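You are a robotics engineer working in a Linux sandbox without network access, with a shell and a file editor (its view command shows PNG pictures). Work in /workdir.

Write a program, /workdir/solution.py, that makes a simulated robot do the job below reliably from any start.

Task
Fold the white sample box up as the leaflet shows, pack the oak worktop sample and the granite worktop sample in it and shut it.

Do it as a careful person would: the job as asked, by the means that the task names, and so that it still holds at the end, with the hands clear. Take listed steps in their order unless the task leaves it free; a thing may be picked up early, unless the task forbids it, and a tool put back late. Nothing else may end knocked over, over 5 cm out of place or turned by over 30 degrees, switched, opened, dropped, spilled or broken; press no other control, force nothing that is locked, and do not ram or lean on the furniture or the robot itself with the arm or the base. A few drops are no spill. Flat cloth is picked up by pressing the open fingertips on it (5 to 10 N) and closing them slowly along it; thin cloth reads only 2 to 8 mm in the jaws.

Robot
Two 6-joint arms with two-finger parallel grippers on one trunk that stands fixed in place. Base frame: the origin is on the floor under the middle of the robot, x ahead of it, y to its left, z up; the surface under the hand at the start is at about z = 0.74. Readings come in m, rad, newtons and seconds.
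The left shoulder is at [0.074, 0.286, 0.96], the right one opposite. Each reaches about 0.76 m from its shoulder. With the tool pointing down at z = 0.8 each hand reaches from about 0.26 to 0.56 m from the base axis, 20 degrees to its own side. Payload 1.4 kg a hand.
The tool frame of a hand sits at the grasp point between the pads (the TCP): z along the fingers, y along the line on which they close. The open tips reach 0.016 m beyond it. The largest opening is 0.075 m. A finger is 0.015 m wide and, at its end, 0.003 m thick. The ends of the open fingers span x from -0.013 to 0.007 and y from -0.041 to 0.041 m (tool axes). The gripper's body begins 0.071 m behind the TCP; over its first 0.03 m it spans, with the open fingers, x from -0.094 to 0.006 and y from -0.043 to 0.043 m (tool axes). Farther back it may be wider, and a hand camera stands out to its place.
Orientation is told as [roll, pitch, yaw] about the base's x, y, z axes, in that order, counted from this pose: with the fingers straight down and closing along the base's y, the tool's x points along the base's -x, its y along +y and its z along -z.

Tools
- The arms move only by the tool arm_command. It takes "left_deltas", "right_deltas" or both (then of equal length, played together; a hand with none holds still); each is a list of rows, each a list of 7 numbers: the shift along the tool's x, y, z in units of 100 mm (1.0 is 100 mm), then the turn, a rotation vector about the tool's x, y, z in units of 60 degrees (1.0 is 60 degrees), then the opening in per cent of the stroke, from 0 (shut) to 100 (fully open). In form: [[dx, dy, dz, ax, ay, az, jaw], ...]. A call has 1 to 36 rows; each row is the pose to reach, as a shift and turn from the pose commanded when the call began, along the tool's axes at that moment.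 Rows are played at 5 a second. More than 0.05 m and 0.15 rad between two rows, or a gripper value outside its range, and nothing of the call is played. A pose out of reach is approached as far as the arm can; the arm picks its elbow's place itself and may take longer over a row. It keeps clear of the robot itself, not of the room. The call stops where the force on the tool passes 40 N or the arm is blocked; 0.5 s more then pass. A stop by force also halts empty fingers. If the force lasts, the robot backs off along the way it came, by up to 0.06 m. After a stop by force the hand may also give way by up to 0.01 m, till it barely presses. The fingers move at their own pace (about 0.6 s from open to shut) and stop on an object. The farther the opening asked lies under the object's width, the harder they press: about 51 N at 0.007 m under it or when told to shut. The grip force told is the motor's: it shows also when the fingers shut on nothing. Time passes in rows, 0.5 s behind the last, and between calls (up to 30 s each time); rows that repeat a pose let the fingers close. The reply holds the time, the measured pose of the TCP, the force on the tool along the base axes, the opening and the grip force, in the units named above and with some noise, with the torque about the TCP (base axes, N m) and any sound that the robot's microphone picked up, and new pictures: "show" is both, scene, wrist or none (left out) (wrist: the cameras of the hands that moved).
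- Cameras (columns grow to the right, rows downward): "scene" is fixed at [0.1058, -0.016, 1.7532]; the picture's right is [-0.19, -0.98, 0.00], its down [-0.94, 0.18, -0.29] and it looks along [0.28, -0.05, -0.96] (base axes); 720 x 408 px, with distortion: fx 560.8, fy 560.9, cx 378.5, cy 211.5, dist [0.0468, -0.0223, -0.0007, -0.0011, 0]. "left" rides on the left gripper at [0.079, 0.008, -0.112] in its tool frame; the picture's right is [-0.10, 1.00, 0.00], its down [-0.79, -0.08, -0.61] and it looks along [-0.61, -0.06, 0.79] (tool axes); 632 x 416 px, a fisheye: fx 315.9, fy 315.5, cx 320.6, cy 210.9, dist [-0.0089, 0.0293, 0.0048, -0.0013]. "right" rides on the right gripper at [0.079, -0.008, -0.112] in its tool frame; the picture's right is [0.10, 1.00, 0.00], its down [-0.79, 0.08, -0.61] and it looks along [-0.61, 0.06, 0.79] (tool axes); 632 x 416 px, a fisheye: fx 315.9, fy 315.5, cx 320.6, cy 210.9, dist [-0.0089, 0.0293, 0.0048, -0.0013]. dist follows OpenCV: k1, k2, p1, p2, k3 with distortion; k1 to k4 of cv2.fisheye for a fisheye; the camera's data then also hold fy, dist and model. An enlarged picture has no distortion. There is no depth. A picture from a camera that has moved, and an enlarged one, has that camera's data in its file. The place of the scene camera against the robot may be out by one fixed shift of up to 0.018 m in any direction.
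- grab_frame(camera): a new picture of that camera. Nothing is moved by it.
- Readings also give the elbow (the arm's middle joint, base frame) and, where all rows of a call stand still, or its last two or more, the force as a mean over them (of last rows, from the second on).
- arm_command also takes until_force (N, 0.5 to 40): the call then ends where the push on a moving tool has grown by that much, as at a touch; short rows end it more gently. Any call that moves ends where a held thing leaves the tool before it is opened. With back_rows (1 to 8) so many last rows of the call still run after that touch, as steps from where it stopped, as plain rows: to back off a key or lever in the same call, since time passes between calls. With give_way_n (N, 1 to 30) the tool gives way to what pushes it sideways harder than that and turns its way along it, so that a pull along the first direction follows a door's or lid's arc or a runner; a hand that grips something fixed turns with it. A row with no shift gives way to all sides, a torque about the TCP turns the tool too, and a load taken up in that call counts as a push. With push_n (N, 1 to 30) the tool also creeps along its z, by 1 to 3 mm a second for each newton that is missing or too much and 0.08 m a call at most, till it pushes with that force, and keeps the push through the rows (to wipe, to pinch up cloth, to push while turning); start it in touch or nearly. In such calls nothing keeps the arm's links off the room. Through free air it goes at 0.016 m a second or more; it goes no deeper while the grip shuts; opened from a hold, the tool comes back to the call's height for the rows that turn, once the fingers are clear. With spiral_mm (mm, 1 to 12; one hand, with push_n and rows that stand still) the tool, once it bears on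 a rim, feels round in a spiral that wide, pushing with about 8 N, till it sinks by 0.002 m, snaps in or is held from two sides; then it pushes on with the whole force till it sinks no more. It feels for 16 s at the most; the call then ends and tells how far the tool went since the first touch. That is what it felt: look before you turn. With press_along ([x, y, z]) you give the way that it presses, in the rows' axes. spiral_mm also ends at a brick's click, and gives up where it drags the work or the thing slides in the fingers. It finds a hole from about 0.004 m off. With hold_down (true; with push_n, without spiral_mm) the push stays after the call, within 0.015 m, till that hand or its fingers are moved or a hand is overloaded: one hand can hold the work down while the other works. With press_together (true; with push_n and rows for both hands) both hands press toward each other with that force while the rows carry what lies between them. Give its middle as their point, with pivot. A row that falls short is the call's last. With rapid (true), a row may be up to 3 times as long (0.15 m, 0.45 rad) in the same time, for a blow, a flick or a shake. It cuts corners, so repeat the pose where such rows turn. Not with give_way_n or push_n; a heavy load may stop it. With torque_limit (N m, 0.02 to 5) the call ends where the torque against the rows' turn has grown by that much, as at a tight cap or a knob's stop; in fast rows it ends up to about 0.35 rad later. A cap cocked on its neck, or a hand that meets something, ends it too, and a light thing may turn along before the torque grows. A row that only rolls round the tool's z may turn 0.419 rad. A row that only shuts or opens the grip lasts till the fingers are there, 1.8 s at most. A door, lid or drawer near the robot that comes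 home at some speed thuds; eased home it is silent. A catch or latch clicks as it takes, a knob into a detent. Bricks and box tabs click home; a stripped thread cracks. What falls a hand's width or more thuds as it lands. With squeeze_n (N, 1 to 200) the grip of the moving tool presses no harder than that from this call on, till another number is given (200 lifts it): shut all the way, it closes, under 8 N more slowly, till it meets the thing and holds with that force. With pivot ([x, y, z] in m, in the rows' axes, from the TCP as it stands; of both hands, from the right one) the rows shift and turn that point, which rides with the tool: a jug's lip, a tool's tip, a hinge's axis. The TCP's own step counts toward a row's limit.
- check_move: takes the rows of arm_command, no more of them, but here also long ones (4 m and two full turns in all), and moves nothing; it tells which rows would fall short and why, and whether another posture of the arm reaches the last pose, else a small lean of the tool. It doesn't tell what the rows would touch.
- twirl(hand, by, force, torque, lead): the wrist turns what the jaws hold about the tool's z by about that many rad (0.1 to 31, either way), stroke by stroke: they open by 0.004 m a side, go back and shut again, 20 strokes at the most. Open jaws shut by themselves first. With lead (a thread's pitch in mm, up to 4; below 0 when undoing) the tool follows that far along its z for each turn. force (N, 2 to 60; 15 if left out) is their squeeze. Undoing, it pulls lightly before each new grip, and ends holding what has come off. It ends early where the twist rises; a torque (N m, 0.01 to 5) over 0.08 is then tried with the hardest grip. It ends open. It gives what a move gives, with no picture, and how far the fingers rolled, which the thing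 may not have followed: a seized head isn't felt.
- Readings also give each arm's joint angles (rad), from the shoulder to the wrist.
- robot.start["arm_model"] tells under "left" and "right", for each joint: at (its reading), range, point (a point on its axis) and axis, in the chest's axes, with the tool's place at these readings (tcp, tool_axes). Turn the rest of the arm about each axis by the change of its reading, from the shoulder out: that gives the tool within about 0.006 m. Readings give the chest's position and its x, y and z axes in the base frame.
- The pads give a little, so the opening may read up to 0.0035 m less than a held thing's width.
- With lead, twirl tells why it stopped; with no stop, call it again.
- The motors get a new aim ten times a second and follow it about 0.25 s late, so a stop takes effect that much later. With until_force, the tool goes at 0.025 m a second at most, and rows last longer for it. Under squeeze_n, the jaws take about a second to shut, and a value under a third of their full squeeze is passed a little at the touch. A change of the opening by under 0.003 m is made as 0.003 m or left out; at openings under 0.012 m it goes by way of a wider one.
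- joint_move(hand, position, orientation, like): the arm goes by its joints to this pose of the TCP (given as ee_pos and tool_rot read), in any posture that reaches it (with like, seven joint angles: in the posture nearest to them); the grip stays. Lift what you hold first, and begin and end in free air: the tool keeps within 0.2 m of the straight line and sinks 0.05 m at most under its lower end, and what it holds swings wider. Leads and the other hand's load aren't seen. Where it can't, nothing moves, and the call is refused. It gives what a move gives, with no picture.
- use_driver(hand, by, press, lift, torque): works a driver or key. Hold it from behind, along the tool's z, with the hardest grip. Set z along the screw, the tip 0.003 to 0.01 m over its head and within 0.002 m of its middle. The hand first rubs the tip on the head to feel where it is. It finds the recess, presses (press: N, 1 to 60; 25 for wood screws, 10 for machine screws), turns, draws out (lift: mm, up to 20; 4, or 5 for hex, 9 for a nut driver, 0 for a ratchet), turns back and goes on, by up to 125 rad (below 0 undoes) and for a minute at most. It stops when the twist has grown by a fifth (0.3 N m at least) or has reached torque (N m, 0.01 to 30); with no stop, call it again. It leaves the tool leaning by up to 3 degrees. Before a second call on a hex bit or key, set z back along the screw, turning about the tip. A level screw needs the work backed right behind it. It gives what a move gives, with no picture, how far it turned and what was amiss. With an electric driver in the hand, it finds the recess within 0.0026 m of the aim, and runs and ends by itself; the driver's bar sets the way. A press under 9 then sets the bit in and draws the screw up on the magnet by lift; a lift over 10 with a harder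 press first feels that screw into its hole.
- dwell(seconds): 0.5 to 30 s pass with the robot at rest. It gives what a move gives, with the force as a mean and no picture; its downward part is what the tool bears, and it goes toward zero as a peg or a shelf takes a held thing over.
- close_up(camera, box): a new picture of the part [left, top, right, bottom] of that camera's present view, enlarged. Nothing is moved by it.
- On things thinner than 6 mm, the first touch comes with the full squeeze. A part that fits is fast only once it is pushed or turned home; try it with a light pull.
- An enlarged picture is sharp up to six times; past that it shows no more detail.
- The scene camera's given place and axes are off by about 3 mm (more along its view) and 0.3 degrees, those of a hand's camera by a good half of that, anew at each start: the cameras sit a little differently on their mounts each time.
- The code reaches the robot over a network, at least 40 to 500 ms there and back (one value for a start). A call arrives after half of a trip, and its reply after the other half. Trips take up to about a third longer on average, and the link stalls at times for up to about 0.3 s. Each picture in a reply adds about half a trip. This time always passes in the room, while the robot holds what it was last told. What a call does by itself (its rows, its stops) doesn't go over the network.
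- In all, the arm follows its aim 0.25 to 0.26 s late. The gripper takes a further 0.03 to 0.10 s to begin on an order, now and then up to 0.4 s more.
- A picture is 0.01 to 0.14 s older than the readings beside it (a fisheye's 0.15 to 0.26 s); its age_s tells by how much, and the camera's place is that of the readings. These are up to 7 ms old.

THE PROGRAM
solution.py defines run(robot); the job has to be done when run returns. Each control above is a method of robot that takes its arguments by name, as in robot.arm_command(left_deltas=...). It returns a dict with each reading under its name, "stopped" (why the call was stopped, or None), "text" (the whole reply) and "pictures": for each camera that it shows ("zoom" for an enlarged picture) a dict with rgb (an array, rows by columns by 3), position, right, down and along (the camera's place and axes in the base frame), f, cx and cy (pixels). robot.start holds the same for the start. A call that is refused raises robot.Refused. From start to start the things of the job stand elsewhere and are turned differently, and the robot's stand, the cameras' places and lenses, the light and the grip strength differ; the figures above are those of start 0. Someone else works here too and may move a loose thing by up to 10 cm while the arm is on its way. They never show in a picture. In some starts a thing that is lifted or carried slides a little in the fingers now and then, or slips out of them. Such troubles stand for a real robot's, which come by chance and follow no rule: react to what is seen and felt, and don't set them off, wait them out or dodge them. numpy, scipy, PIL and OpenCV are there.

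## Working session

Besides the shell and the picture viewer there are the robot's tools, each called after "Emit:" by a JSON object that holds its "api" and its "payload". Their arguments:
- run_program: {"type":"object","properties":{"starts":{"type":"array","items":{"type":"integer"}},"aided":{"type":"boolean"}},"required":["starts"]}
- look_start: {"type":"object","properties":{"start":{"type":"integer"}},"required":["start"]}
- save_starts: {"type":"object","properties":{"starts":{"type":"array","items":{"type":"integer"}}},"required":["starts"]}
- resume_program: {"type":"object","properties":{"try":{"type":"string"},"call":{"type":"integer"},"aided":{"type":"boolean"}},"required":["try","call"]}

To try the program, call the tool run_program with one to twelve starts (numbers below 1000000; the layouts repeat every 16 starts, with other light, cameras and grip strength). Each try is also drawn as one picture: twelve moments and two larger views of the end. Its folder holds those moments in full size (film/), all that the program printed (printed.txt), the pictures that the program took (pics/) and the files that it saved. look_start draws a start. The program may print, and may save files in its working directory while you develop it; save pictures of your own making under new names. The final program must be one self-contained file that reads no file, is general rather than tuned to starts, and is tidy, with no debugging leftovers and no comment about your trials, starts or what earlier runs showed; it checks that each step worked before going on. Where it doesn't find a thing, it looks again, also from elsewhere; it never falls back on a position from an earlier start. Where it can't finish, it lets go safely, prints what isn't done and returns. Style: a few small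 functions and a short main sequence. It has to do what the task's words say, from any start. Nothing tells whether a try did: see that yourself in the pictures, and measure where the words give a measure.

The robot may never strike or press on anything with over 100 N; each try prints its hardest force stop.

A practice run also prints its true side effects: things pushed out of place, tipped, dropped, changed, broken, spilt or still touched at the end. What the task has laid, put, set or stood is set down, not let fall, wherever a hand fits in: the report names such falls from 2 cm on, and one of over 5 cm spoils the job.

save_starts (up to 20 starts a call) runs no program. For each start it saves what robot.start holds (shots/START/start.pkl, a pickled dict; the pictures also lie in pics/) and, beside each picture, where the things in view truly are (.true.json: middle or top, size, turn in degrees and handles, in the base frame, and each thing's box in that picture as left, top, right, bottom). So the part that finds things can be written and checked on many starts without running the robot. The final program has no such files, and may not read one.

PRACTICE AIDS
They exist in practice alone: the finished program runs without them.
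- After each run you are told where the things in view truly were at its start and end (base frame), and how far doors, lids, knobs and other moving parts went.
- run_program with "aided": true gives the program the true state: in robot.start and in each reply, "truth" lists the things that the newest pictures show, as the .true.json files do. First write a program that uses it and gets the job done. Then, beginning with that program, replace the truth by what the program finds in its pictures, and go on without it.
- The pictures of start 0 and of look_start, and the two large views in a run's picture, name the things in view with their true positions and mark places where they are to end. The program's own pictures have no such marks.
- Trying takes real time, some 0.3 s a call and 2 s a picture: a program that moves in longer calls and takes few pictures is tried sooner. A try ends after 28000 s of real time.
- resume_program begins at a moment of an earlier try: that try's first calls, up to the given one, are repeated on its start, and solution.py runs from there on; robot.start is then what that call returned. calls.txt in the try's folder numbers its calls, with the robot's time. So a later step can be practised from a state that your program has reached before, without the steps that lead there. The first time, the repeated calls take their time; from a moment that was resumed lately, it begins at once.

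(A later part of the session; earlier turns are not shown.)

```bash
cd /workdir/dev; cat c2.py; cat c3.py | head -40; cat ../runs/087_start8/printed.txt
```

```text
exec(open('v0.py').read())
out=pickle.load(open('cal2.pkl','rb'))
MASS=[(1,1,0.5,0.9),(2,2,0.5,0.8),(3,3,0.5,0.4),(4,4,0.5,0.4)]
def grav(side,q):
    c=forward(side,q);P=np.vstack([c.points,c.p]);t=np.zeros(6)
    for j,pt,m in((1,(P[1]+P[2])/2,1.2),(2,(P[2]+P[3])/2,0.9),(3,(P[3]+P[4])/2,0.45),(4,(P[4]+P[5])/2,0.4),(5,P[5]+0.05*c.R[:,2]-0.0*c.R[:,0],0.7),(5,c.p+c.R@[0.079,0,-0.112],0.1)):
        t[:j+1]+=(np.array([0,0,-9.81*m])@jacobian(c,pt))[:j+1]
    return t
def fit(s,terms,free=False,show=False):
    tb,L=out[s];sp=dict(off=[.035]*6,shift=[.002]*3,cp=[.002]*3,cr=[.003]*3,sag=[1e-9,.005,.005,.03,.03,.1],back=[.01]*6,sign=[1e-9]+[.01]*5,link=[.003]*15,tilt=[.01]*3,gain=[.01]*6,ecc=[.01]*12)
    sp.update({k:v for k,v in terms.items() if v is not None});keys=['off','shift','cp','cr']+[k for k in terms if k not in('off','shift','cp','cr')]
    S=np.concatenate([sp[k] for k in keys]);ix=np.cumsum([0]+[len(sp[k]) for k in keys]);n=len(S)
    for h in('left','right'):
        prev=None
        for d in L:
            if d['h']==h: d['g']=grav(1 if h=='left' else -1,d['q']);d['dir']=np.zeros(6) if prev is None else np.sign(d['q']-prev);prev=d['q']
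    def res(x,raw=False):
        b=Box(*(tb+x[-3:]*([.02,.02,3] if free else [.0004,.0004,.15])));r=[]
        for d in L:
            side=1 if d['h']=='left' else -1;y=x[(side<0)*n:][:n]*S;K={k:y[ix[i]:ix[i+1]] for i,k in enumerate(keys)};z=np.zeros(6);q=d['q']
            dq=K['off']+K.get('sag',z)*d['g']+K.get('back',z)*d['dir']+K.get('sign',z)*np.tanh(d['g']/0.05)+K.get('gain',z)*q
            if 'ecc' in K: dq=dq+K['ecc'][:6]*np.sin(q)+K['ecc'][6:]*np.cos(q)
            c=forward(side,q+dq);p,R=c.p+K['shift'],c.R
            if 'link' in K:
                Q=np.eye(3)
                for i in range(5): Q=Q@rotation(JOINT_AXES[i]*q[i]);p=p+Q@K['link'][3*i:3*i+3]
            if 'tilt' in K: Q=rotation(K['tilt']);p=Q@(p-shoulder(side))+shoulder(side);R=Q@R
            eye=p+R@(d['mount'][0]+K['cp']);axes=R@rotation(K['cr'])@d['mount'][1]
            back=about(UP,d['seen'][2]-b.place[2]);turn=rotation_vector(back@axes@d['axes'].T);sh=back@(eye-b.centre)+np.r_[d['seen'][:2],TABLE]-d['eye']
            e=np.r_[sh+np.cross(turn,d['pivot']-d['eye']),turn];r.append(e if raw else d['W']@e)
        return np.array(r) if raw else np.r_[np.concatenate(r),x]
    r=least_squares(res,np.zeros(2*n+3),max_nfev=6);e=res(r.x,True)
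    if show:
        for a in(0,1): print('  ',{k:(r.x[a*n:][:n]*S)[ix[i]:ix[i+1]].__mul__(1e3).round(1).tolist() for i,k in enumerate(keys)})
    return f"{r.cost:5.0f} {e[:,:3].std(0)*1e3}{np.degrees(e[:,3:].std())*1:.2f}"+(f" {r.x[-3:]*[20,20,3]}" if free else '')
if __name__=='__main__':
  for terms in({},dict(cp=[.01]*3,cr=[.02]*3),dict(sag=None),dict(back=None),dict(sign=None),dict(link=None),dict(tilt=None),dict(gain=None),dict(shift=[.02]*3)):
    print(list(terms),' | '.join(fit(s,terms) for s in out))
from c2 import *
for terms in(dict(tilt=None,shift=[.01]*3),dict(tilt=None,shift=[.01]*3,back=None),dict(tilt=None,shift=[.01]*3,back=None,sag=None)):
    print(list(terms),' | '.join(fit(s,terms,show=len(terms)==4) for s in out))
    print('  free',' | '.join(fit(s,terms,True) for s in out))
[4] 0.97 341 [25.9 29.5  0.6] [ 1.8 -3.2 -8.5] err [6.3 4.9] -0.3
[6] 0.99 213 [ 3.7  0.2 -0.8] [ 0.3 -0.   0. ] err [9.7 9.5] 0.7
[8] 0.99 142 [ 1.  1. -1.] [0.  0.7 0.2] err [7.  7.1] 0.2
[10] 0.97 182 [-0.8  1.1 -0.3] [ 0.1  0.4 -0.3] err [7.8 8.7] 0.9
[12] 0.97 227 [1.1 2.1 0.2] [-0.1 -0.   0.1] err [7.8 8.4] 0.9
[14] 0.99 199 [-2.2  0.2  0.1] [ 0.1  0.1 -0.5] err [7.5 9.1] 1.0
[16] 0.99 226 [-0.4  0.2  0.2] [-0.1 -0.1 -0. ] err [7.4 9. ] 0.9
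[18] 0.99 114 [ 1.3  0.6 -0.5] [-0.2 -0.4  0.5] err [7.  8.8] 0.9
[21] 0.97 343 [7.8 6.1 0.8] [-0.2 -0.9 -2.2] err [7.4 8. ] 0.9
[23] 1.00 228 [-4.4  2.1  3.7] [-0.4 -0.2 -0.1] err [3.9 3.6] 0.3
[25] 1.00 129 [ 3.9 -4.4 -2.1] [-0.3  0.6 -0.1] err [4. 3.] 0.3
[27] 1.00 177 [-1.5  1.4 -0.1] [-0.3  0.2  0.4] err [3.3 2.6] 0.2
[29] 0.97 246 [ 1.8 -1.6 -0.4] [ 0.1 -0.  -0.2] err [3.2 2.8] 0.2
[31] 0.97 204 [-3.1  1.4 -0.1] [-0.3 -0.1  0.1] err [2.9 2.2] 0.1
[33] 1.00 162 [0.3 0.1 1.1] [-0.2 -0.1 -0. ] err [2.6 1.7] 0.1
[35] 0.92 166 [ 2.9 -1.6  0.3] [-0.  -0.1 -0.5] err [2.3 1.5] 0.0
0.2600000000000002 (np.float64(0.5880000000000005), np.float64(-0.23599999999999915), np.float64(0.20800000000000046))
[-0.9  0.1 -0.  -0.6  3.6  0.1] [-0.1 -1.1  0.3  0.3  0.4 -0.6] [ 0.  -0.1 -0. ]
oak 0.9 (array([2., 9.]), np.float64(-1.0))
oak 0.86 (array([-2., 13.]), np.float64(-1.0))
[ 0.3  0.3 -0.1 -0.2 -2.   2.9] [ 0.1  1.1 -0.2  0.4  1.2 -0.4] [-0.  -0.1  0. ]
granite 0.9 (array([-1., -5.]), np.float64(0.0))
granite 0.87 (array([-5., -9.]), np.float64(0.0))
```

```bash
cd /workdir/runs; for r in 066 070 076 077 085; do echo "== $r"; awk '/^FROM/{f=1} f' ${r}_start8/solution.py | head -40; done; for r in 04[5-9]* 05[0-9]* 06[0-5]*; do echo $r $(grep '^FROM' $r/solution.py); done | tr '\n' ';'; sed -n 1,75p /workdir/dev/lib.py
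```

```text
== 066
FROM=('065_start8',208)
def main(g,W,V,L,R):
    u=V(0,1,0);unhold(R)
    av=[grip_pose(g,'rbe',dict(rbe=t),(130,117.3),(-1,0),0,1) for t in (100,130,160)]
    hold(R,[(0,-73,52),(-45,-73,52)],14,-u,avoid=av,bes=(35,25,45))
    ear(g,L,'rbe');unhold(R);park(R)
    crease(g,'lw',42,84,155,(213,200,226))
    crease(g,'rw',42,84,155,(213,200,226))
    crease(g,'flap',43,90,168,(0,-20,20))
== 070
FROM=('066_start8',220)
def main(g,W,V,L,R):
    crease(g,'lw',42,84,155,(213,200,226))
    crease(g,'rw',42,84,155,(213,200,226))
    crease(g,'flap',43,90,168,(0,-20,20))
== 076
FROM=('074_start8',304)
def main(g,W,V,L,R):
    u=V(0,1,0)
    b0=g.mem['ang']['back']
    G,f=push_lid(g,L,[(b0,0),(50,0),(70,0),(90,2)])
    L.move([G((70,0))[:2],G((48,0),10)[:2],(G((48,0),10)[0]+u*0.06,)],f);see(g);park(L);unhold(R);park(R)
    pack(g,R,(0.533,-0.407,0.75),36,38);park(R)
    pack(g,L,(0.518,0.355,0.75),154,-38);park(L);see(g)
    hold(R,[(-50,-75,52)],8,-u,bes=(45,35))
    G,f=push_lid(g,L,[(g.mem['ang']['back'],0),(70,0),(90,0),(90,20),(90,40),(90,55),(90,65),(90,75),(90,83),(90,90)],30)
    L.move([(None,None,None,-UP*8,3,f)],f);see(g,'pressed',quiet=True)
    unhold(L,0.12);see(g)
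== 077
FROM=('076_start8',318)
def main(g,W,V,L,R):
    u=V(0,1,0);see(g)
    hold(R,[(-50,-75,52)],8,-u,bes=(45,35))
    G,f=push_lid(g,L,[(g.mem['ang']['back'],0),(50,0),(70,0),(90,0),(90,20),(90,40),(90,55),(90,65),(90,75),(90,83),(90,90)],30)
    L.move([(None,None,None,-UP*8,3,f)],f);see(g,'pressed',quiet=True)
    unhold(L,0.12);see(g)
== 085
FROM=('084_start8',329)
def main(g,W,V,L,R):
    u=V(0,1,0);T=np.array([-0.003,0,TIP])
    R.move([(W(0,-90,100),),(W(0,-50,88),),(W(0,-50,72),None,None,None,3),(W(0,-52,52),None,None,-UP*4,6),(None,None,None,-UP*12,4)],T);R.rp('pressed',T);see(g,quiet=True)
    p,Q=L.pose();L.aim=(p,Q);L.move([(p+UP*0.01+u*0.005,None,100),(p+UP*0.06,)],O3);see(g,'L let go',quiet=True)
    g.rec(g.r.dwell(seconds=5));see(g,'5s',quiet=True)
    p,Q=R.pose();R.aim=(p,Q);R.move([(p,None,None,None,6),(p+UP*0.01,None,None,None,6)],O3);see(g,'10mm',quiet=True)
    R.move([(p+UP*0.1,None,None,None,6)],O3);see(g,'free',quiet=True)
    g.rec(g.r.dwell(seconds=20));see(g)
045_start8 FROM=('044_start8',145);046_start8 FROM=('044_start8',145);047_start8 FROM=('044_start8',145);048_start8 FROM=('044_start8',145);049_start8 FROM=('044_start8',145);050_start8 FROM=('044_start8',145);051_start8 FROM=('044_start8',145);052_start8 FROM=('044_start8',145);053_start8 FROM=('044_start8',145);054_start8 FROM=('053_start8',162);055_start8 FROM=('053_start8',162);056_start8 FROM=('055_start8',177);057_start8 FROM=('044_start8',145);058_start8 FROM=('055_start8',177);059_start8 FROM=('056_start8',189);060_start8 FROM=('056_start8',189);061_start8 FROM=('060_start8',196);062_start8 FROM=('044_start8',145);063_start8 FROM=('062_start8',186);064_start8 FROM=('063_start8',198);065_start8 FROM=('064_start8',202);import cv2, numpy as np, pickle, os, json, re
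from scipy.spatial.transform import Rotation as Rot
from scipy.ndimage import map_coordinates, gaussian_filter1d
from scipy.optimize import least_squares
np.set_printoptions(precision=1, suppress=True, linewidth=200)
DOWN = np.diag([-1.0, 1.0, -1.0]); TIP = 0.016; TABLE=0.74; D=np.radians
def rv(v): return Rot.from_rotvec(v).as_matrix()
def logR(R): return Rot.from_matrix(R).as_rotvec()
def rpy2R(r): return Rot.from_euler('xyz', r).as_matrix() @ DOWN
def R2rpy(R): return Rot.from_matrix(R @ DOWN).as_euler('xyz')
def Rz(a): return rv([0,0,a])
def unit(v): v=np.array(v,float); return v/np.linalg.norm(v)
def frame(z, x):
    z=unit(z); x=unit(np.array(x,float)-z*(z@np.array(x,float))); return np.c_[x,np.cross(z,x),z]
SGN={'left':1,'right':-1}
R00=np.array([[0,0,1.],[0,1,0],[-1,0,0]])
LIM=np.array([[-2.5,2.5],[-1.536,2.059],[-1.536,1.483],[-1.536,1.536],[-1.536,1.536],[-2.059,2.059]])
KP=np.array([80,80,80,10,10,10.]); DB=np.array([4,11,11,6,6,7])*1e-3
def theta(h,q):
    s=SGN[h]; return np.array([-s*q[0],q[1],q[3]-np.pi/2,q[4],s*(q[5]-np.pi/2),-s*q[6]])
def qof(h,t):
    s=SGN[h]; return [float(v) for v in (-s*t[0],t[1],0,t[2]+np.pi/2,t[3],s*t[4]+np.pi/2,-s*t[5])]
def fk(h,t,pts=False):
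    R=Rz(t[0]);p=np.array([0.06,0.3*SGN[h],0.96]);P=[p]
    for d,a in (([0.02,0,0],[0,t[1],0]),([0,0,0.264],[0,t[2],0]),([0.245,0,0.06],[0,t[3],0]),([0.074,0,0],[0,0,t[4]]),([0.035,0,0],[t[5],0,0])):
        p=p+R@d;R=R@rv(a);P.append(p)
    p=p+R@[0.1313,0,-0.044]
    return (p,R@R00,np.array(P)) if pts else (p,R@R00)
def ik(h,p,R):
    w=p-0.044*R[:,0]-0.1663*R[:,2]-[0.06,0.3*SGN[h],0.96]
    t1=np.arctan2(w[1],w[0])
    a,t5,t6=Rot.from_matrix(Rz(-t1)@R@R00.T).as_euler('YZX')
    if a<-1.5: a+=2*np.pi
    r,z=np.hypot(w[0],w[1])-0.02-0.074*np.cos(a),w[2]+0.074*np.sin(a)
    L1,L2=0.264,np.hypot(0.245,0.06);c=(r*r+z*z-L1*L1-L2*L2)/(2*L1*L2)
    if abs(c)>1: return None
    e=np.arccos(c);t2=np.arctan2(r,z)-np.arctan2(L2*np.sin(e),L1+L2*c);t3=e-np.arctan2(0.245,0.06)
    return np.array([t1,t2,t3,a-t2-t3,t5,t6])
def margin(h,p,R):
    t=ik(h,p,R)
    return -1 if t is None else float(np.min(np.minimum(t-LIM[:,0],LIM[:,1]-t)))
def jac(h,t,pt=None):
    p,R,P=fk(h,t,True); pt=p if pt is None else pt
    Q=Rz(t[0]);y=Q[:,1];Q=Q@rv([0,t[1]+t[2]+t[3],0])
    ax=np.array([[0,0,1.],y,y,y,Q[:,2],R[:,2]])
    return np.vstack([np.cross(ax,pt-P).T,ax.T])
def project(c,P):
    d=np.asarray(P,float)-np.asarray(c['position'])
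    x,y,z=d@np.asarray(c['right']),d@np.asarray(c['down']),d@np.asarray(c['along'])
    k=c.get('dist')
    if c.get('model')=='fisheye':
        r=np.hypot(x,y)+1e-12;t=np.arctan2(r,z);t2=t*t
        s=t*(1+t2*(k[0]+t2*(k[1]+t2*(k[2]+t2*k[3]))))/r
        a,b=x*s,y*s
    else:
        a,b=x/z,y/z
        if k is not None:
            r2=a*a+b*b;s=1+r2*(k[0]+r2*(k[1]+r2*k[4]))
            a,b=a*s+2*k[2]*a*b+k[3]*(r2+2*a*a),b*s+k[2]*(r2+2*b*b)+2*k[3]*a*b
    return np.stack([a*c['f']+c['cx'],b*c.get('fy',c['f'])+c['cy']],-1)
HALF=np.array([(0,-181),(31,-181),(34,-184),(63,-184),(66,-181),(81.5,-181),(83.5,-127.5),(88.5,-127.5),(88.5,-80),(90,-80),(90,-134),(124,-134),(134.5,-114),(134.5,-74.5),(136.5,-74.5),(136.5,74.5),(134.5,74.5),(134.5,112),(124,131),(90,131),(90,80),(87.5,80),(87.5,127.5),(83,127.5),(83,133.5),(90,134.5),(100,141),(110,154),(124,178),(124,249),(83,264),(83,271.5),(78,271.5),(66,312),(0,312)])/1000
OUT=np.vstack([HALF,(HALF*[-1,1])[::-1]])
def outline_samples(step=0.004):
    P=[];N=[]
    for a,b in zip(OUT,np.roll(OUT,-1,0)):
        L=np.linalg.norm(b-a)
        if L<0.012 or (abs(abs(a[0])-0.089)<0.0018 and abs(a[0]-b[0])<1e-6): continue
        t=(b-a)/L
        for s in np.arange(0.003,L-0.002,step): P.append(a+t*s);N.append([t[1],-t[0]])
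    return np.array(P),np.array(N)
SP,SN=outline_samples()
def moved(c,x,piv):
    Q=rv(x[3:6]);d=dict(c)
    d['position']=Q@(np.array(c['position'])-piv)+piv+x[:3]
    for k in('right','down','along'): d[k]=Q@np.array(c[k])
```

```bash
cd /workdir/runs; for r in 040 041 042 043 044 062 063 064 065 074 079 082 083 084; do echo "== $r"; awk '/^FROM/{f=1} f' ${r}_start8/solution.py | head -14 | cut -c1-220; done; cat 084_start8/printed.txt | cut -c1-150; sed -n '/^class Arm/,/^def sweep/p' /workdir/dev/lib.py | grep -n -A22 'def rows' | cut -c1-200
```

```text
== 040
FROM=('038_start8',127)
def main(g,W,V,L,R):
    ear(g,R,'lfe',140,0);ear(g,R,'lfe',140,0);ear(g,R,'lfe',140,15);ear(g,R,'rfe',160,0);ear(g,R,'rfe',160,15)
== 041
FROM=('040_start8',159)
def main(g,W,V,L,R):
    ear(g,R,'lfe',158);unhold(L)
    for i in range(2):
        ratchet(g,'top',55,160,(-8,0,8),ph1=45)
    hold(L,[(0,215,3),(-30,215,3),(0,180,3)],22,V(0,1,0))
    raise_front(g,R);roll_over(g,R)
    park(R);g.zoom(W(0,-70,0),0.1)
== 042
FROM=('036_start8',113)
def main(g,W,V,L,R):
    drag(R,[(0,0,3)],(-0.048,0.005))
    crease(g,'rs',50,82,149,(-50,-25,0,25,50))
    go(R,W(0,-130,130),DOWN,jaw=40)
    hold(L,[(0,150,3),(-40,150,3)],22,V(0,1,0))
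    ear(g,R,'lfe');ear(g,R,'rfe');unhold(L)
    for i in range(2):
        ratchet(g,'top',55,160,(-15,0,15))
    hold(L,[(0,215,3),(-30,215,3),(0,180,3)],22,V(0,1,0))
    raise_front(g,R);roll_over(g,R)
    park(R);g.zoom(W(0,-70,0),0.1)
== 043
FROM=('042_start8',145)
def main(g,W,V,L,R):
    for i in range(2):
        ratchet(g,'top',55,160,(-15,0,15),dbg=True)
== 044
FROM=('042_start8',130)
def main(g,W,V,L,R):
    go(R,W(0,-130,130),DOWN,jaw=40)
    hold(L,[(0,190,3),(-30,190,3),(0,215,3)],22,V(0,1,0))
    ear(g,R,'lfe');ear(g,R,'rfe');unhold(L)
    crease(g,'top',55,30,160,(-15,0,15))
    hold(L,[(0,215,3),(-30,215,3),(0,180,3)],22,V(0,1,0))
    raise_front(g,R);roll_over(g,R)
    park(R);g.zoom(W(0,-70,0),0.1)
== 062
FROM=('044_start8',145)
def main(g,W,V,L,R):
    unhold(L);crease_front(g,R)
    if g.mem['ang']['top']>35: roll_over(g,R)
== 063
FROM=('062_start8',186)
def main(g,W,V,L,R):
    E=W(0,-72.5,52);u=V(0,1,0);Q=frame(-UP,u);f=(-0.003,0,TIP)
    if margin('right',E,Q)<0.1: Q=frame(-UP,-u)
    go(R,E+UP*0.03,Q,f,0)
    R.move([(E+UP*0.008,),(None,),(E-UP*0.003,None,None,None,3),(None,)],f);R.rp('touch',f)
    for F in(8,15,22,29):
        r=R.move([(E,None,None,-UP*F,3),(E,None,None,-UP*F,2)],f);R.rp(F,f);see(g,quiet=True)
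    unhold(R);see(g,'free');print(r['text'][-900:]);print(list(r))
    unhold(L);park(R);park(L);g.zoom(W(0,-20,0),0.12)
== 064
FROM=('063_start8',198)
def main(g,W,V,L,R):
    u=V(0,1,0);unhold(L);park(L)
    hold(R,[(0,-73,52)],14,-u,bes=(35,25,45))
    ear(g,L,'lbe');ear(g,L,'rbe');unhold(R);park(R)
    crease(g,'lw',42,84,155,(213,200,226))
    crease(g,'rw',42,84,155,(213,200,226))
    crease(g,'flap',43,90,168,(0,-20,20))
== 065
FROM=('064_start8',202)
def main(g,W,V,L,R):
    u=V(0,1,0)
    ear(g,L,'lbe');ear(g,L,'rbe');unhold(R);park(R)
    crease(g,'lw',42,84,155,(213,200,226))
    crease(g,'rw',42,84,155,(213,200,226))
    crease(g,'flap',43,90,168,(0,-20,20))
== 074
FROM=('070_start8',295)
def main(g,W,V,L,R):
    u=V(0,1,0);T=see(g)
    hold(R,[(0,10,3)],14,-u,bes=(42,))
    raise_lid(g,L);b0=g.mem['ang']['back']
    G,f=push_lid(g,L,[(b0,0),(50,0),(70,0),(90,2)])
    L.move([G((70,0))[:2],G((48,0),10)[:2],(G((48,0),10)[0]+u*0.06,)],f);see(g);park(L);unhold(R);park(R)
    pack(g,R,(0.533,-0.407,0.75),36,38);park(R)
    pack(g,L,(0.518,0.355,0.75),154,-38);park(L);see(g)
    hold(R,[(-50,-75,52)],8,-u,bes=(45,35))
    G,f=push_lid(g,L,[(g.mem['ang']['back'],0),(70,0),(90,0),(90,20),(90,40),(90,55),(90,65),(90,75),(90,83),(90,90)],30)
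    L.move([(None,None,None,-UP*8,3,f)],f);see(g,'pressed',quiet=True)
    unhold(L,0.12);see(g)
== 079
FROM=('078_start8',313)
def main(g,W,V,L,R):
    u=V(0,1,0);A=g.mem['ang'];l=A['lid']
    G,f=push_lid(g,L,[(0,l),(25,l+3),(45,l+3),(60,l+3)])
    L.move([G((35,l))[:2],G((20,l),10)[:2],(G((20,l),10)[0]+u*0.06,)],f);see(g);park(L);unhold(R);park(R)
    pack(g,R,(0.533,-0.407,0.75),36,38);park(R);see(g)
    hold(R,[(0,-75,52)],10,-u,bes=(50,));l=A['lid']
    G,f=push_lid(g,L,[(A['back'],l),(60,l),(90,l+5),(90,42),(90,55),(90,65),(90,75),(90,83),(90,90)],45)
    L.move([(None,None,None,-UP*8,3,f)],f);see(g,'pressed',quiet=True)
    unhold(L,0.12);see(g)
== 082
FROM=('081_start8',335)
def main(g,W,V,L,R):
    u=V(0,1,0);A=g.mem['ang'];T=np.array([-0.003,0,TIP])
    G=lid_pusher(g,L,[(36,0),(50,0),(70,0),(90,0),(90,20),(90,40),(90,55),(90,65),(90,75),(90,83),(90,90)]);f=G((90,65))[2]
    Q=R.aim[1];R.move([(W(0,-78,53),Q,None,None,3),(W(0,-78,75),),(W(0,-60,76),None,None,u*1.5,3),(None,None,None,u*1.5,2)],T);R.rp('',T);see(g,quiet=True)
    for k,z in ((72,66),(78,58)):
        p,Q,f2,n=G((90,k))
        g.play({L:L.rows([(p,Q,None,n*2,3,f2),(None,None,None,n*2,1,f2)],f),R:R.rows([(W(0,-63,z),None,None,u*1.5,3)],T)});f=f2;see(g,quiet=True)
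    R.move([(W(0,-100,65),)],T)
    for k in (84,90):
        p,Q,f2,n=G((90,k));L.move([(p,Q,None,n*2,3,f2),(None,None,None,n*2,1,f2)],f);f=f2;see(g,quiet=True)
    L.move([(None,None,None,-UP*8,3,f)],f);see(g,'pressed',quiet=True)
    unhold(L,0.12);see(g)
== 083
FROM=('070_start8',268)
def main(g,W,V,L,R):
    u=V(0,1,0);A=g.mem['ang']
    crease(g,'lw',42,87,170,(213,200,226))
    crease(g,'rw',42,87,170,(213,200,226))
    crease(g,'flap',43,50,108,(0,-20,20))
    hold(R,[(0,10,3)],14,-u,bes=(45,));raise_lid(g,L)
    G,f=push_lid(g,L,[(A['back'],0),(50,0),(70,0),(91,8)])
    L.move([G((70,0))[:2],G((36,0),10)[:2],(G((36,0),10)[0]+u*0.05,)],f);see(g);park(L);unhold(R);park(R)
    pack(g,R,(0.533,-0.407,0.75),36,38);park(R);see(g)
    close_lid(g,L,R)
== 084
FROM=('083_start8',308)
def main(g,W,V,L,R):
    close_lid(g,L,R)
[313] (90, 42) L tip [ -2.   -3.3 136.3] F [-4.4  4.1  0.9] rot [0.3 0.2 0.1] o 0.0
[314]  moved [-1.1 -0.9  1. ] 1 lid=42.7 back=90.5 rbe=90.0 lbe=90.0
[315] fork L tip [-1.4 23.7 86.5] F [-1.5  0.8  1.8] rot [-0.4 -0.7 -0.4] o 69.7
[316]  moved [-2.3 -3.8  1. ] 2 lid=54.5 back=90.5 rbe=90.0 lbe=90.0
[318]  R tip [ -0.3 -53.  104.8] F [ 1.1 -4.8  2.4] rot [ 0.5  0.  -0.2] o 0.0
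[319]  moved [0. 0. 1.] 0 flap=98.8 lid=57.8
[320]  R tip [ -0.7 -54.2  80.2] F [-0.3 -5.3  1.3] rot [ 0.4  0.2 -0. ] o 0.0
[321]  moved [0. 0. 1.] 0 flap=106.7 back=85.0 lid=72.0
[322]  R tip [ -2.7 -56.6  64. ] F [ 0.3 -4.4 -0.2] rot [-0.3  0.3 -0. ] o 0.0
[323]  moved [0. 0. 1.] 0 flap=114.9 back=87.7 lid=75.6
[324]  R tip [ -1.3 -59.3  56.5] F [ 0.5 -4.7  0. ] rot [-0.3 -0.  -0.1] o 0.0
[325]  moved [0. 0. 1.] 0 flap=115.3 lid=75.3
[326]  R tip [  1.7 -77.1  59.9] F [-1.7  1.   0.2] rot [-0.3 -0.4  0.1] o 0.0
[327]  moved [0. 0. 1.] 0 flap=95.0 back=89.0 lid=81.1
[329]  moved [0. 0. 1.] 0 back=89.0 lid=81.2 flap=94.9
[331] let go moved [0. 0. 1.] 0 lid=58.7 flap=64.6 back=78.4
 plan hold left (0, 60, 15, 0) m 0.09 c 3
 resync [ 0.2 -2.4  4.  -2.3 -0.4 -0.2]
['left hand out of reach, approached as far as the arm can: row 4 (row 4: the arm would meet the other arm; short by 0.004 m and 0.0 rad)']
[336] pressed moved [0. 0. 1.] 0 rbe=86.3 lid=45.2 back=49.5
nt call last):
  File "solution.py", line 133, in rows
    t=s.solve(pi-Ri@fi,Ri)
  File "solution.py", line 116, in solve
    if t is None or (t-s.off<LIM[:,0]).any() or (t-s.off>LIM[:,1]).any(): raise ValueError(f'unreachable {s.h} {1e3*p} {None if t is None else np.degr
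                                                                          ^^^^^^^^^^^^^^^^^^^^^^^^^^^^^^^^^^^^^^^^^^^^^^^^^^^^^^^^^^^^^^^^^^^^^^^^^^^^
ValueError: unreachable left [ 409.  -104.6  934.7] None

20:    def rows(s,wps,f=(0,0,TIP),step=0.02,astep=0.1):
21-        f0=np.array(f,float);h=s.h
22-        tp=s.joints();pt,R0=s.aim or s.pose();p0=pt+R0@f0;j0=s.cmd[2];F0=s.F;rows=[];sg=s.sg
23-        for w in wps:
24-            p,R,j,F,n,f=(list(w)+[None]*6)[:6]
25-            p=p0 if p is None else np.array(p,float);R=R0 if R is None else R;j=j0 if j is None else j;f=f0 if f is None else np.array(f,float)
26-            F=np.zeros(3) if F is None else np.array(F,float);a=logR(R@R0.T)
27-            n=int(max(n or 1,np.ceil(np.linalg.norm(p-p0)/step-1e-6),np.ceil(np.linalg.norm(a)/astep-1e-6),np.ceil(np.linalg.norm(F-F0)/5)))
28-            for i in range(1,n+1):
29-                u=i/n;pi=p0+(p-p0)*u;Ri=rv(a*u)@R0;Fi=F0+(F-F0)*u;fi=f0+(f-f0)*u
30-                t=s.solve(pi-Ri@fi,Ri)
31-                d=t-tp;sg=np.where(np.abs(d)>3e-4,np.clip(d/0.002,-1,1),sg);tp=t
32-                q=fk(h,t)[0];dt=jac(h,t,q+Ri@fi)[:3].T@Fi/KP;dt*=min(1,0.185/(1e-9+np.linalg.norm(fk(h,t+dt)[0]-q)))
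33-                rows.append(fk(h,t+DB*sg+dt)+(j0+(j-j0)*u,))
34-            p0,R0,j0,F0,f0=p,R,j,F,f
35-        s.aim=(p0-R0@f0,R0);s.F=F0;s.sg=sg
36-        out=[];prev=s.cmd
37-        for r in rows:
38-            a=logR(r[1]@prev[1].T)
39-            n=int(max(1,np.ceil(np.linalg.norm(r[0]-prev[0])/0.048),np.ceil(np.linalg.norm(a)/0.145)))
40-            out+=[(prev[0]+(r[0]-prev[0])*i/n,rv(a*i/n)@prev[1],r[2]) for i in range(1,n+1)];prev=r
41-        return out
42-    def move(s,wps,f=(0,0,TIP),step=0.02,**kw): return s.g.play({s:s.rows(wps,f,step)},**kw)
```

```bash
cd /workdir/runs; cat 062_start8/printed.txt | cut -c1-170; cat 063_start8/printed.txt | cut -c1-170 | head -16; cat 083_start8/printed.txt | cut -c1-120 | head -24
```

```text
 plan inner right ((0, -175), -25, -1) m 0.34 c 28
 plan ls left ((-127, 10), 0, -1) m 0.46 c 62
[151] under R tip [  -2.6 -167.7    3.7] F [ 1.6 -2.7 -2.2] rot [-0.1  0.8 -0.4] o 36.1
[153] under moved [-2.   0.1  4. ] 0 tilt 1 inner=1.9 top=2.3 front=2.9
 plan hold left (0, 0, 15, 0) m 0.65 c 66
[156] got R tip [  -0.5 -165.9   41.5] F [-2.  -0.5  1.7] rot [1.3 0.2 0.3] o 2.0
[157] held moved [1. 1. 8.] 0 tilt 4 inner=8.2 top=8.3 front=7.0 back=3.1
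[158] (26, 50, 8, 0, 5) R tip [  -0.9 -115.7   31.8] F [-2.4 -6.1  3.4] rot [1.6 0.3 0.5] o 2.0
[159] held moved [1. 1. 1.] 0 inner=14.5 top=31.2 front=36.4
[160] (22, 102, 8, 0, 2) R tip [   0.1 -115.8   29.4] F [-2.8 -5.6  2.7] rot [-0.   0.1  0.6] o 2.0
[161] held moved [1. 1. 1.] 0 inner=11.1 top=92.7 front=27.9
[162] (84, 50, 0, 4.5, 3) R tip [ -0.1 -69.3  54.3] F [-2.9 -7.4  3.8] rot [1.4 0.1 0.5] o 2.0
[163] held moved [1. 1. 1.] 0 inner=-1.9 top=44.1 front=90.7 lfe=93.8 rfe=94.9
[165] free moved [1. 1. 1.] 0 top=47.5 front=44.8
[(47, 47), (32, 42), (18, 36), (8, 31), (0, 27), (-6, 23), (-5, 22), (-2, 19), (-1, 14)]
 plan fork right (0, -1) m 0.45 c 49
[167] want [  0.  -82.9  23.6] R tip [ -3.3 -83.8  20.9] F [-1.4 -0.6  4.6] rot [-0.1  0.6  0.2] o 47.2
[168]  moved [0. 0. 1.] 0 top=76.3 front=83.9 inner=6.8 lfe=92.7 rfe=94.7 ls=85.3 rs=84.7
[169] want [  0.  -78.2  24.4] R tip [ -1.6 -75.9  26. ] F [-3.4 -3.8  9. ] rot [0.6 0.8 0.1] o 31.6
[170]  moved [0. 0. 1.] 0 top=97.8 inner=29.9 front=90.5 lfe=91.1 rfe=91.4 ls=91.2 rs=91.3
STOPPED stopped in row 5 (right hand): the held thing left the tool; the comma
[172] want [  0.  -78.2  24.4] R tip [ -2.  -77.   25.6] F [-4.  -7.3  9.3] rot [ 1.   0.8 -0.1] o 23.0
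[173]  moved [0. 0. 1.] 0 top=98.4 inner=55.4 front=90.5 lfe=90.8 rfe=90.9 ls=91.2 rs=91.3
STOPPED stopped in row 2 (right hand): the held thing left the tool; the comma
[175] want [  0.  -78.2  24.4] R tip [ -3.1 -75.5  24.3] F [ 0.8 -3.7  4.4] rot [1.4 0.9 0.1] o 15.8
[176]  moved [-2.  -0.9  1. ] 0 top=79.0 inner=86.2 front=90.5 lfe=90.6 rfe=90.4 ls=88.7 rs=88.8
[177] shut R tip [ -2.7 -76.8  24. ] F [ 2.5 -1.2  4.4] rot [1.  0.6 0.4] o 8.5
[178]  moved [-2.  -0.9  2. ] 0 tilt 1 top=72.3 inner=107.9 front=89.9 lid=1.5 lfe=89.6 rfe=89.6 ls=88.4 back=-2.0 rs=88.4
[179] shut R tip [ -3.  -76.8  23.2] F [-2.9 -3.9 10.5] rot [0.2 0.6 0.5] o 8.5
[180]  moved [-2.  -0.9  2. ] 0 top=72.6 inner=107.6 front=89.9 lfe=89.6 rfe=89.6 ls=88.5 rs=88.5
[181] shut R tip [  6.2 -76.1  21.8] F [-2.6 -2.1  2.3] rot [ 0.6 -1.3 -0.3] o 11.1
[182]  moved [-2.  -0.9  1. ] 0 inner=101.6 top=77.3 front=89.6 rfe=89.6 lfe=89.6 rs=88.6 ls=88.6
[183] shut R tip [  6.6 -71.8  21.8] F [-1.  -2.4  0.2] rot [ 1.5 -1.5  0.3] o 19.0
[184]  moved [-2.  -0.9  2. ] 0 inner=101.1 top=77.9 front=89.6 rfe=89.6 lfe=89.6 rs=88.6 ls=88.6
[186] free moved [-2.  -0.9  1. ] 0 top=78.3 inner=100.6 front=89.5 rfe=89.6 lfe=89.6 rs=88.6 ls=88.6
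SOUND ['heard: click, click'] []
[188] touch R tip [  0.8 -70.8  50.6] F [-0.1  0.5  4.6] rot [ 0.5 -0.3 -0.1] o 0.0
[189] 8 R tip [  0.1 -71.6  50.1] F [-0.5  0.   5.5] rot [ 0.1 -0.2  0.3] o 0.0
[190]  moved [0. 0. 1.] 0 top=81.0 inner=98.1
[191] 15 R tip [  0.  -72.1  49.5] F [-0.3  1.4 11.2] rot [-0.1 -0.1 -0.1] o 0.0
[192]  moved [0. 0. 1.] 0 top=81.0 inner=98.1
[193] 22 R tip [ -0.9 -72.4  48.2] F [-0.3  1.2 16.9] rot [-0.1  0.   0.3] o 0.0
[194]  moved [0. 0. 1.] 0 top=84.9 inner=94.2
[195] 29 R tip [ -3.8 -73.5  45.5] F [-1.4 -0.1 23.5] rot [-0.5  0.7  0.1] o 0.0
[196]  moved [0. 0. 1.] 0 top=89.4 inner=89.8
[198] free moved [0. 0. 2.] 0 top=90.0 inner=89.1
time_s: 393.8
left_ee_pos: [0.3924, 0.1781, 0.7579]
left_tool_rot: [-0.044, -0.309, -1.522]
left_force: [-0.1, 1.1, 12.9]
left_mean force: [-0.55, 1.27, 12.44]
[273] free moved [ 0.9 -1.1  2. ] 0 lw=89.2
[278] free moved [0. 0. 2.] 0 rw=89.8
[282] free moved [0.1 1.  1. ] 0 flap=27.5
[286] free moved [0. 0. 1.] 0 flap=53.4
[290] got L tip [-85.  236.8  28.6] F [-0.4  1.3  1.3] rot [-0.5 -0.1 -0.1] o 2.0
[292] up moved [1.2 1.9 1. ] 0 back=55.7 lid=5.8
[294] free moved [1.2 1.9 1. ] 0 back=19.1
[297] (91, 8) L tip [ -1.7  54.7 170.1] F [-2.1  3.5 -0.4] rot [-0.7 -0.  -0.4] o 0.0
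[298]  moved [0. 0. 1.] 0 lid=9.9 back=90.5 lbe=90.0 rbe=90.0
[300]  moved [0. 0. 1.] 0 back=35.5 rbe=84.5
[305] got R tip [ 100.4 -379.8   17.7] F [-0.9  0.2  1.4] rot [ 0.  -0.1  0.3] o 51.7
[308]  moved [0. 0. 1.] 0 
[313] (90, 56) L tip [ -1.8 -19.8 116.2] F [-3.4  4.6  2.3] rot [0.7 0.5 0.3] o 0.0
[314]  moved [-1.3 -3.9  1. ] 2 lid=54.8 flap=51.7 back=90.5
[315]  R tip [ -2.5 -52.7 102.7] F [ 0.6 -4.8  1.1] rot [ 0.4  0.7 -0. ] o 0.0
[316]  moved [-1.3 -3.9  1. ] 2 flap=97.0 lid=64.8 back=83.1
[317]  R tip [ -1.2 -52.2  80.5] F [ 1.8 -2.4  2.1] rot [ 0.7 -0.1  0.2] o 0.0
[318]  moved [-1.  11.1  1. ] 0 flap=81.8 lid=74.5 back=85.3
[319]  R tip [ -2.  -53.4  69.7] F [ 0.7 -4.   4.3] rot [ 0.8 -0.   0.4] o 0.0
[320]  moved [-1.9 12.2  1. ] 0 flap=80.5 lid=78.2 back=85.8
[321]  R tip [ -2.  -53.5  69.1] F [-1.1 -4.9  6.5] rot [2.  0.1 0.3] o 0.0
[322]  moved [-1.9 12.2  1. ] 0 flap=80.4 lid=78.2 back=85.9
[325]  moved [-1.9 12.2  1. ] 0 flap=31.7 lid=86.2 back=90.5
[327]  moved [-1.9 12.2  1. ] 0 flap=16.9 lid=87.3 back=90.5
```

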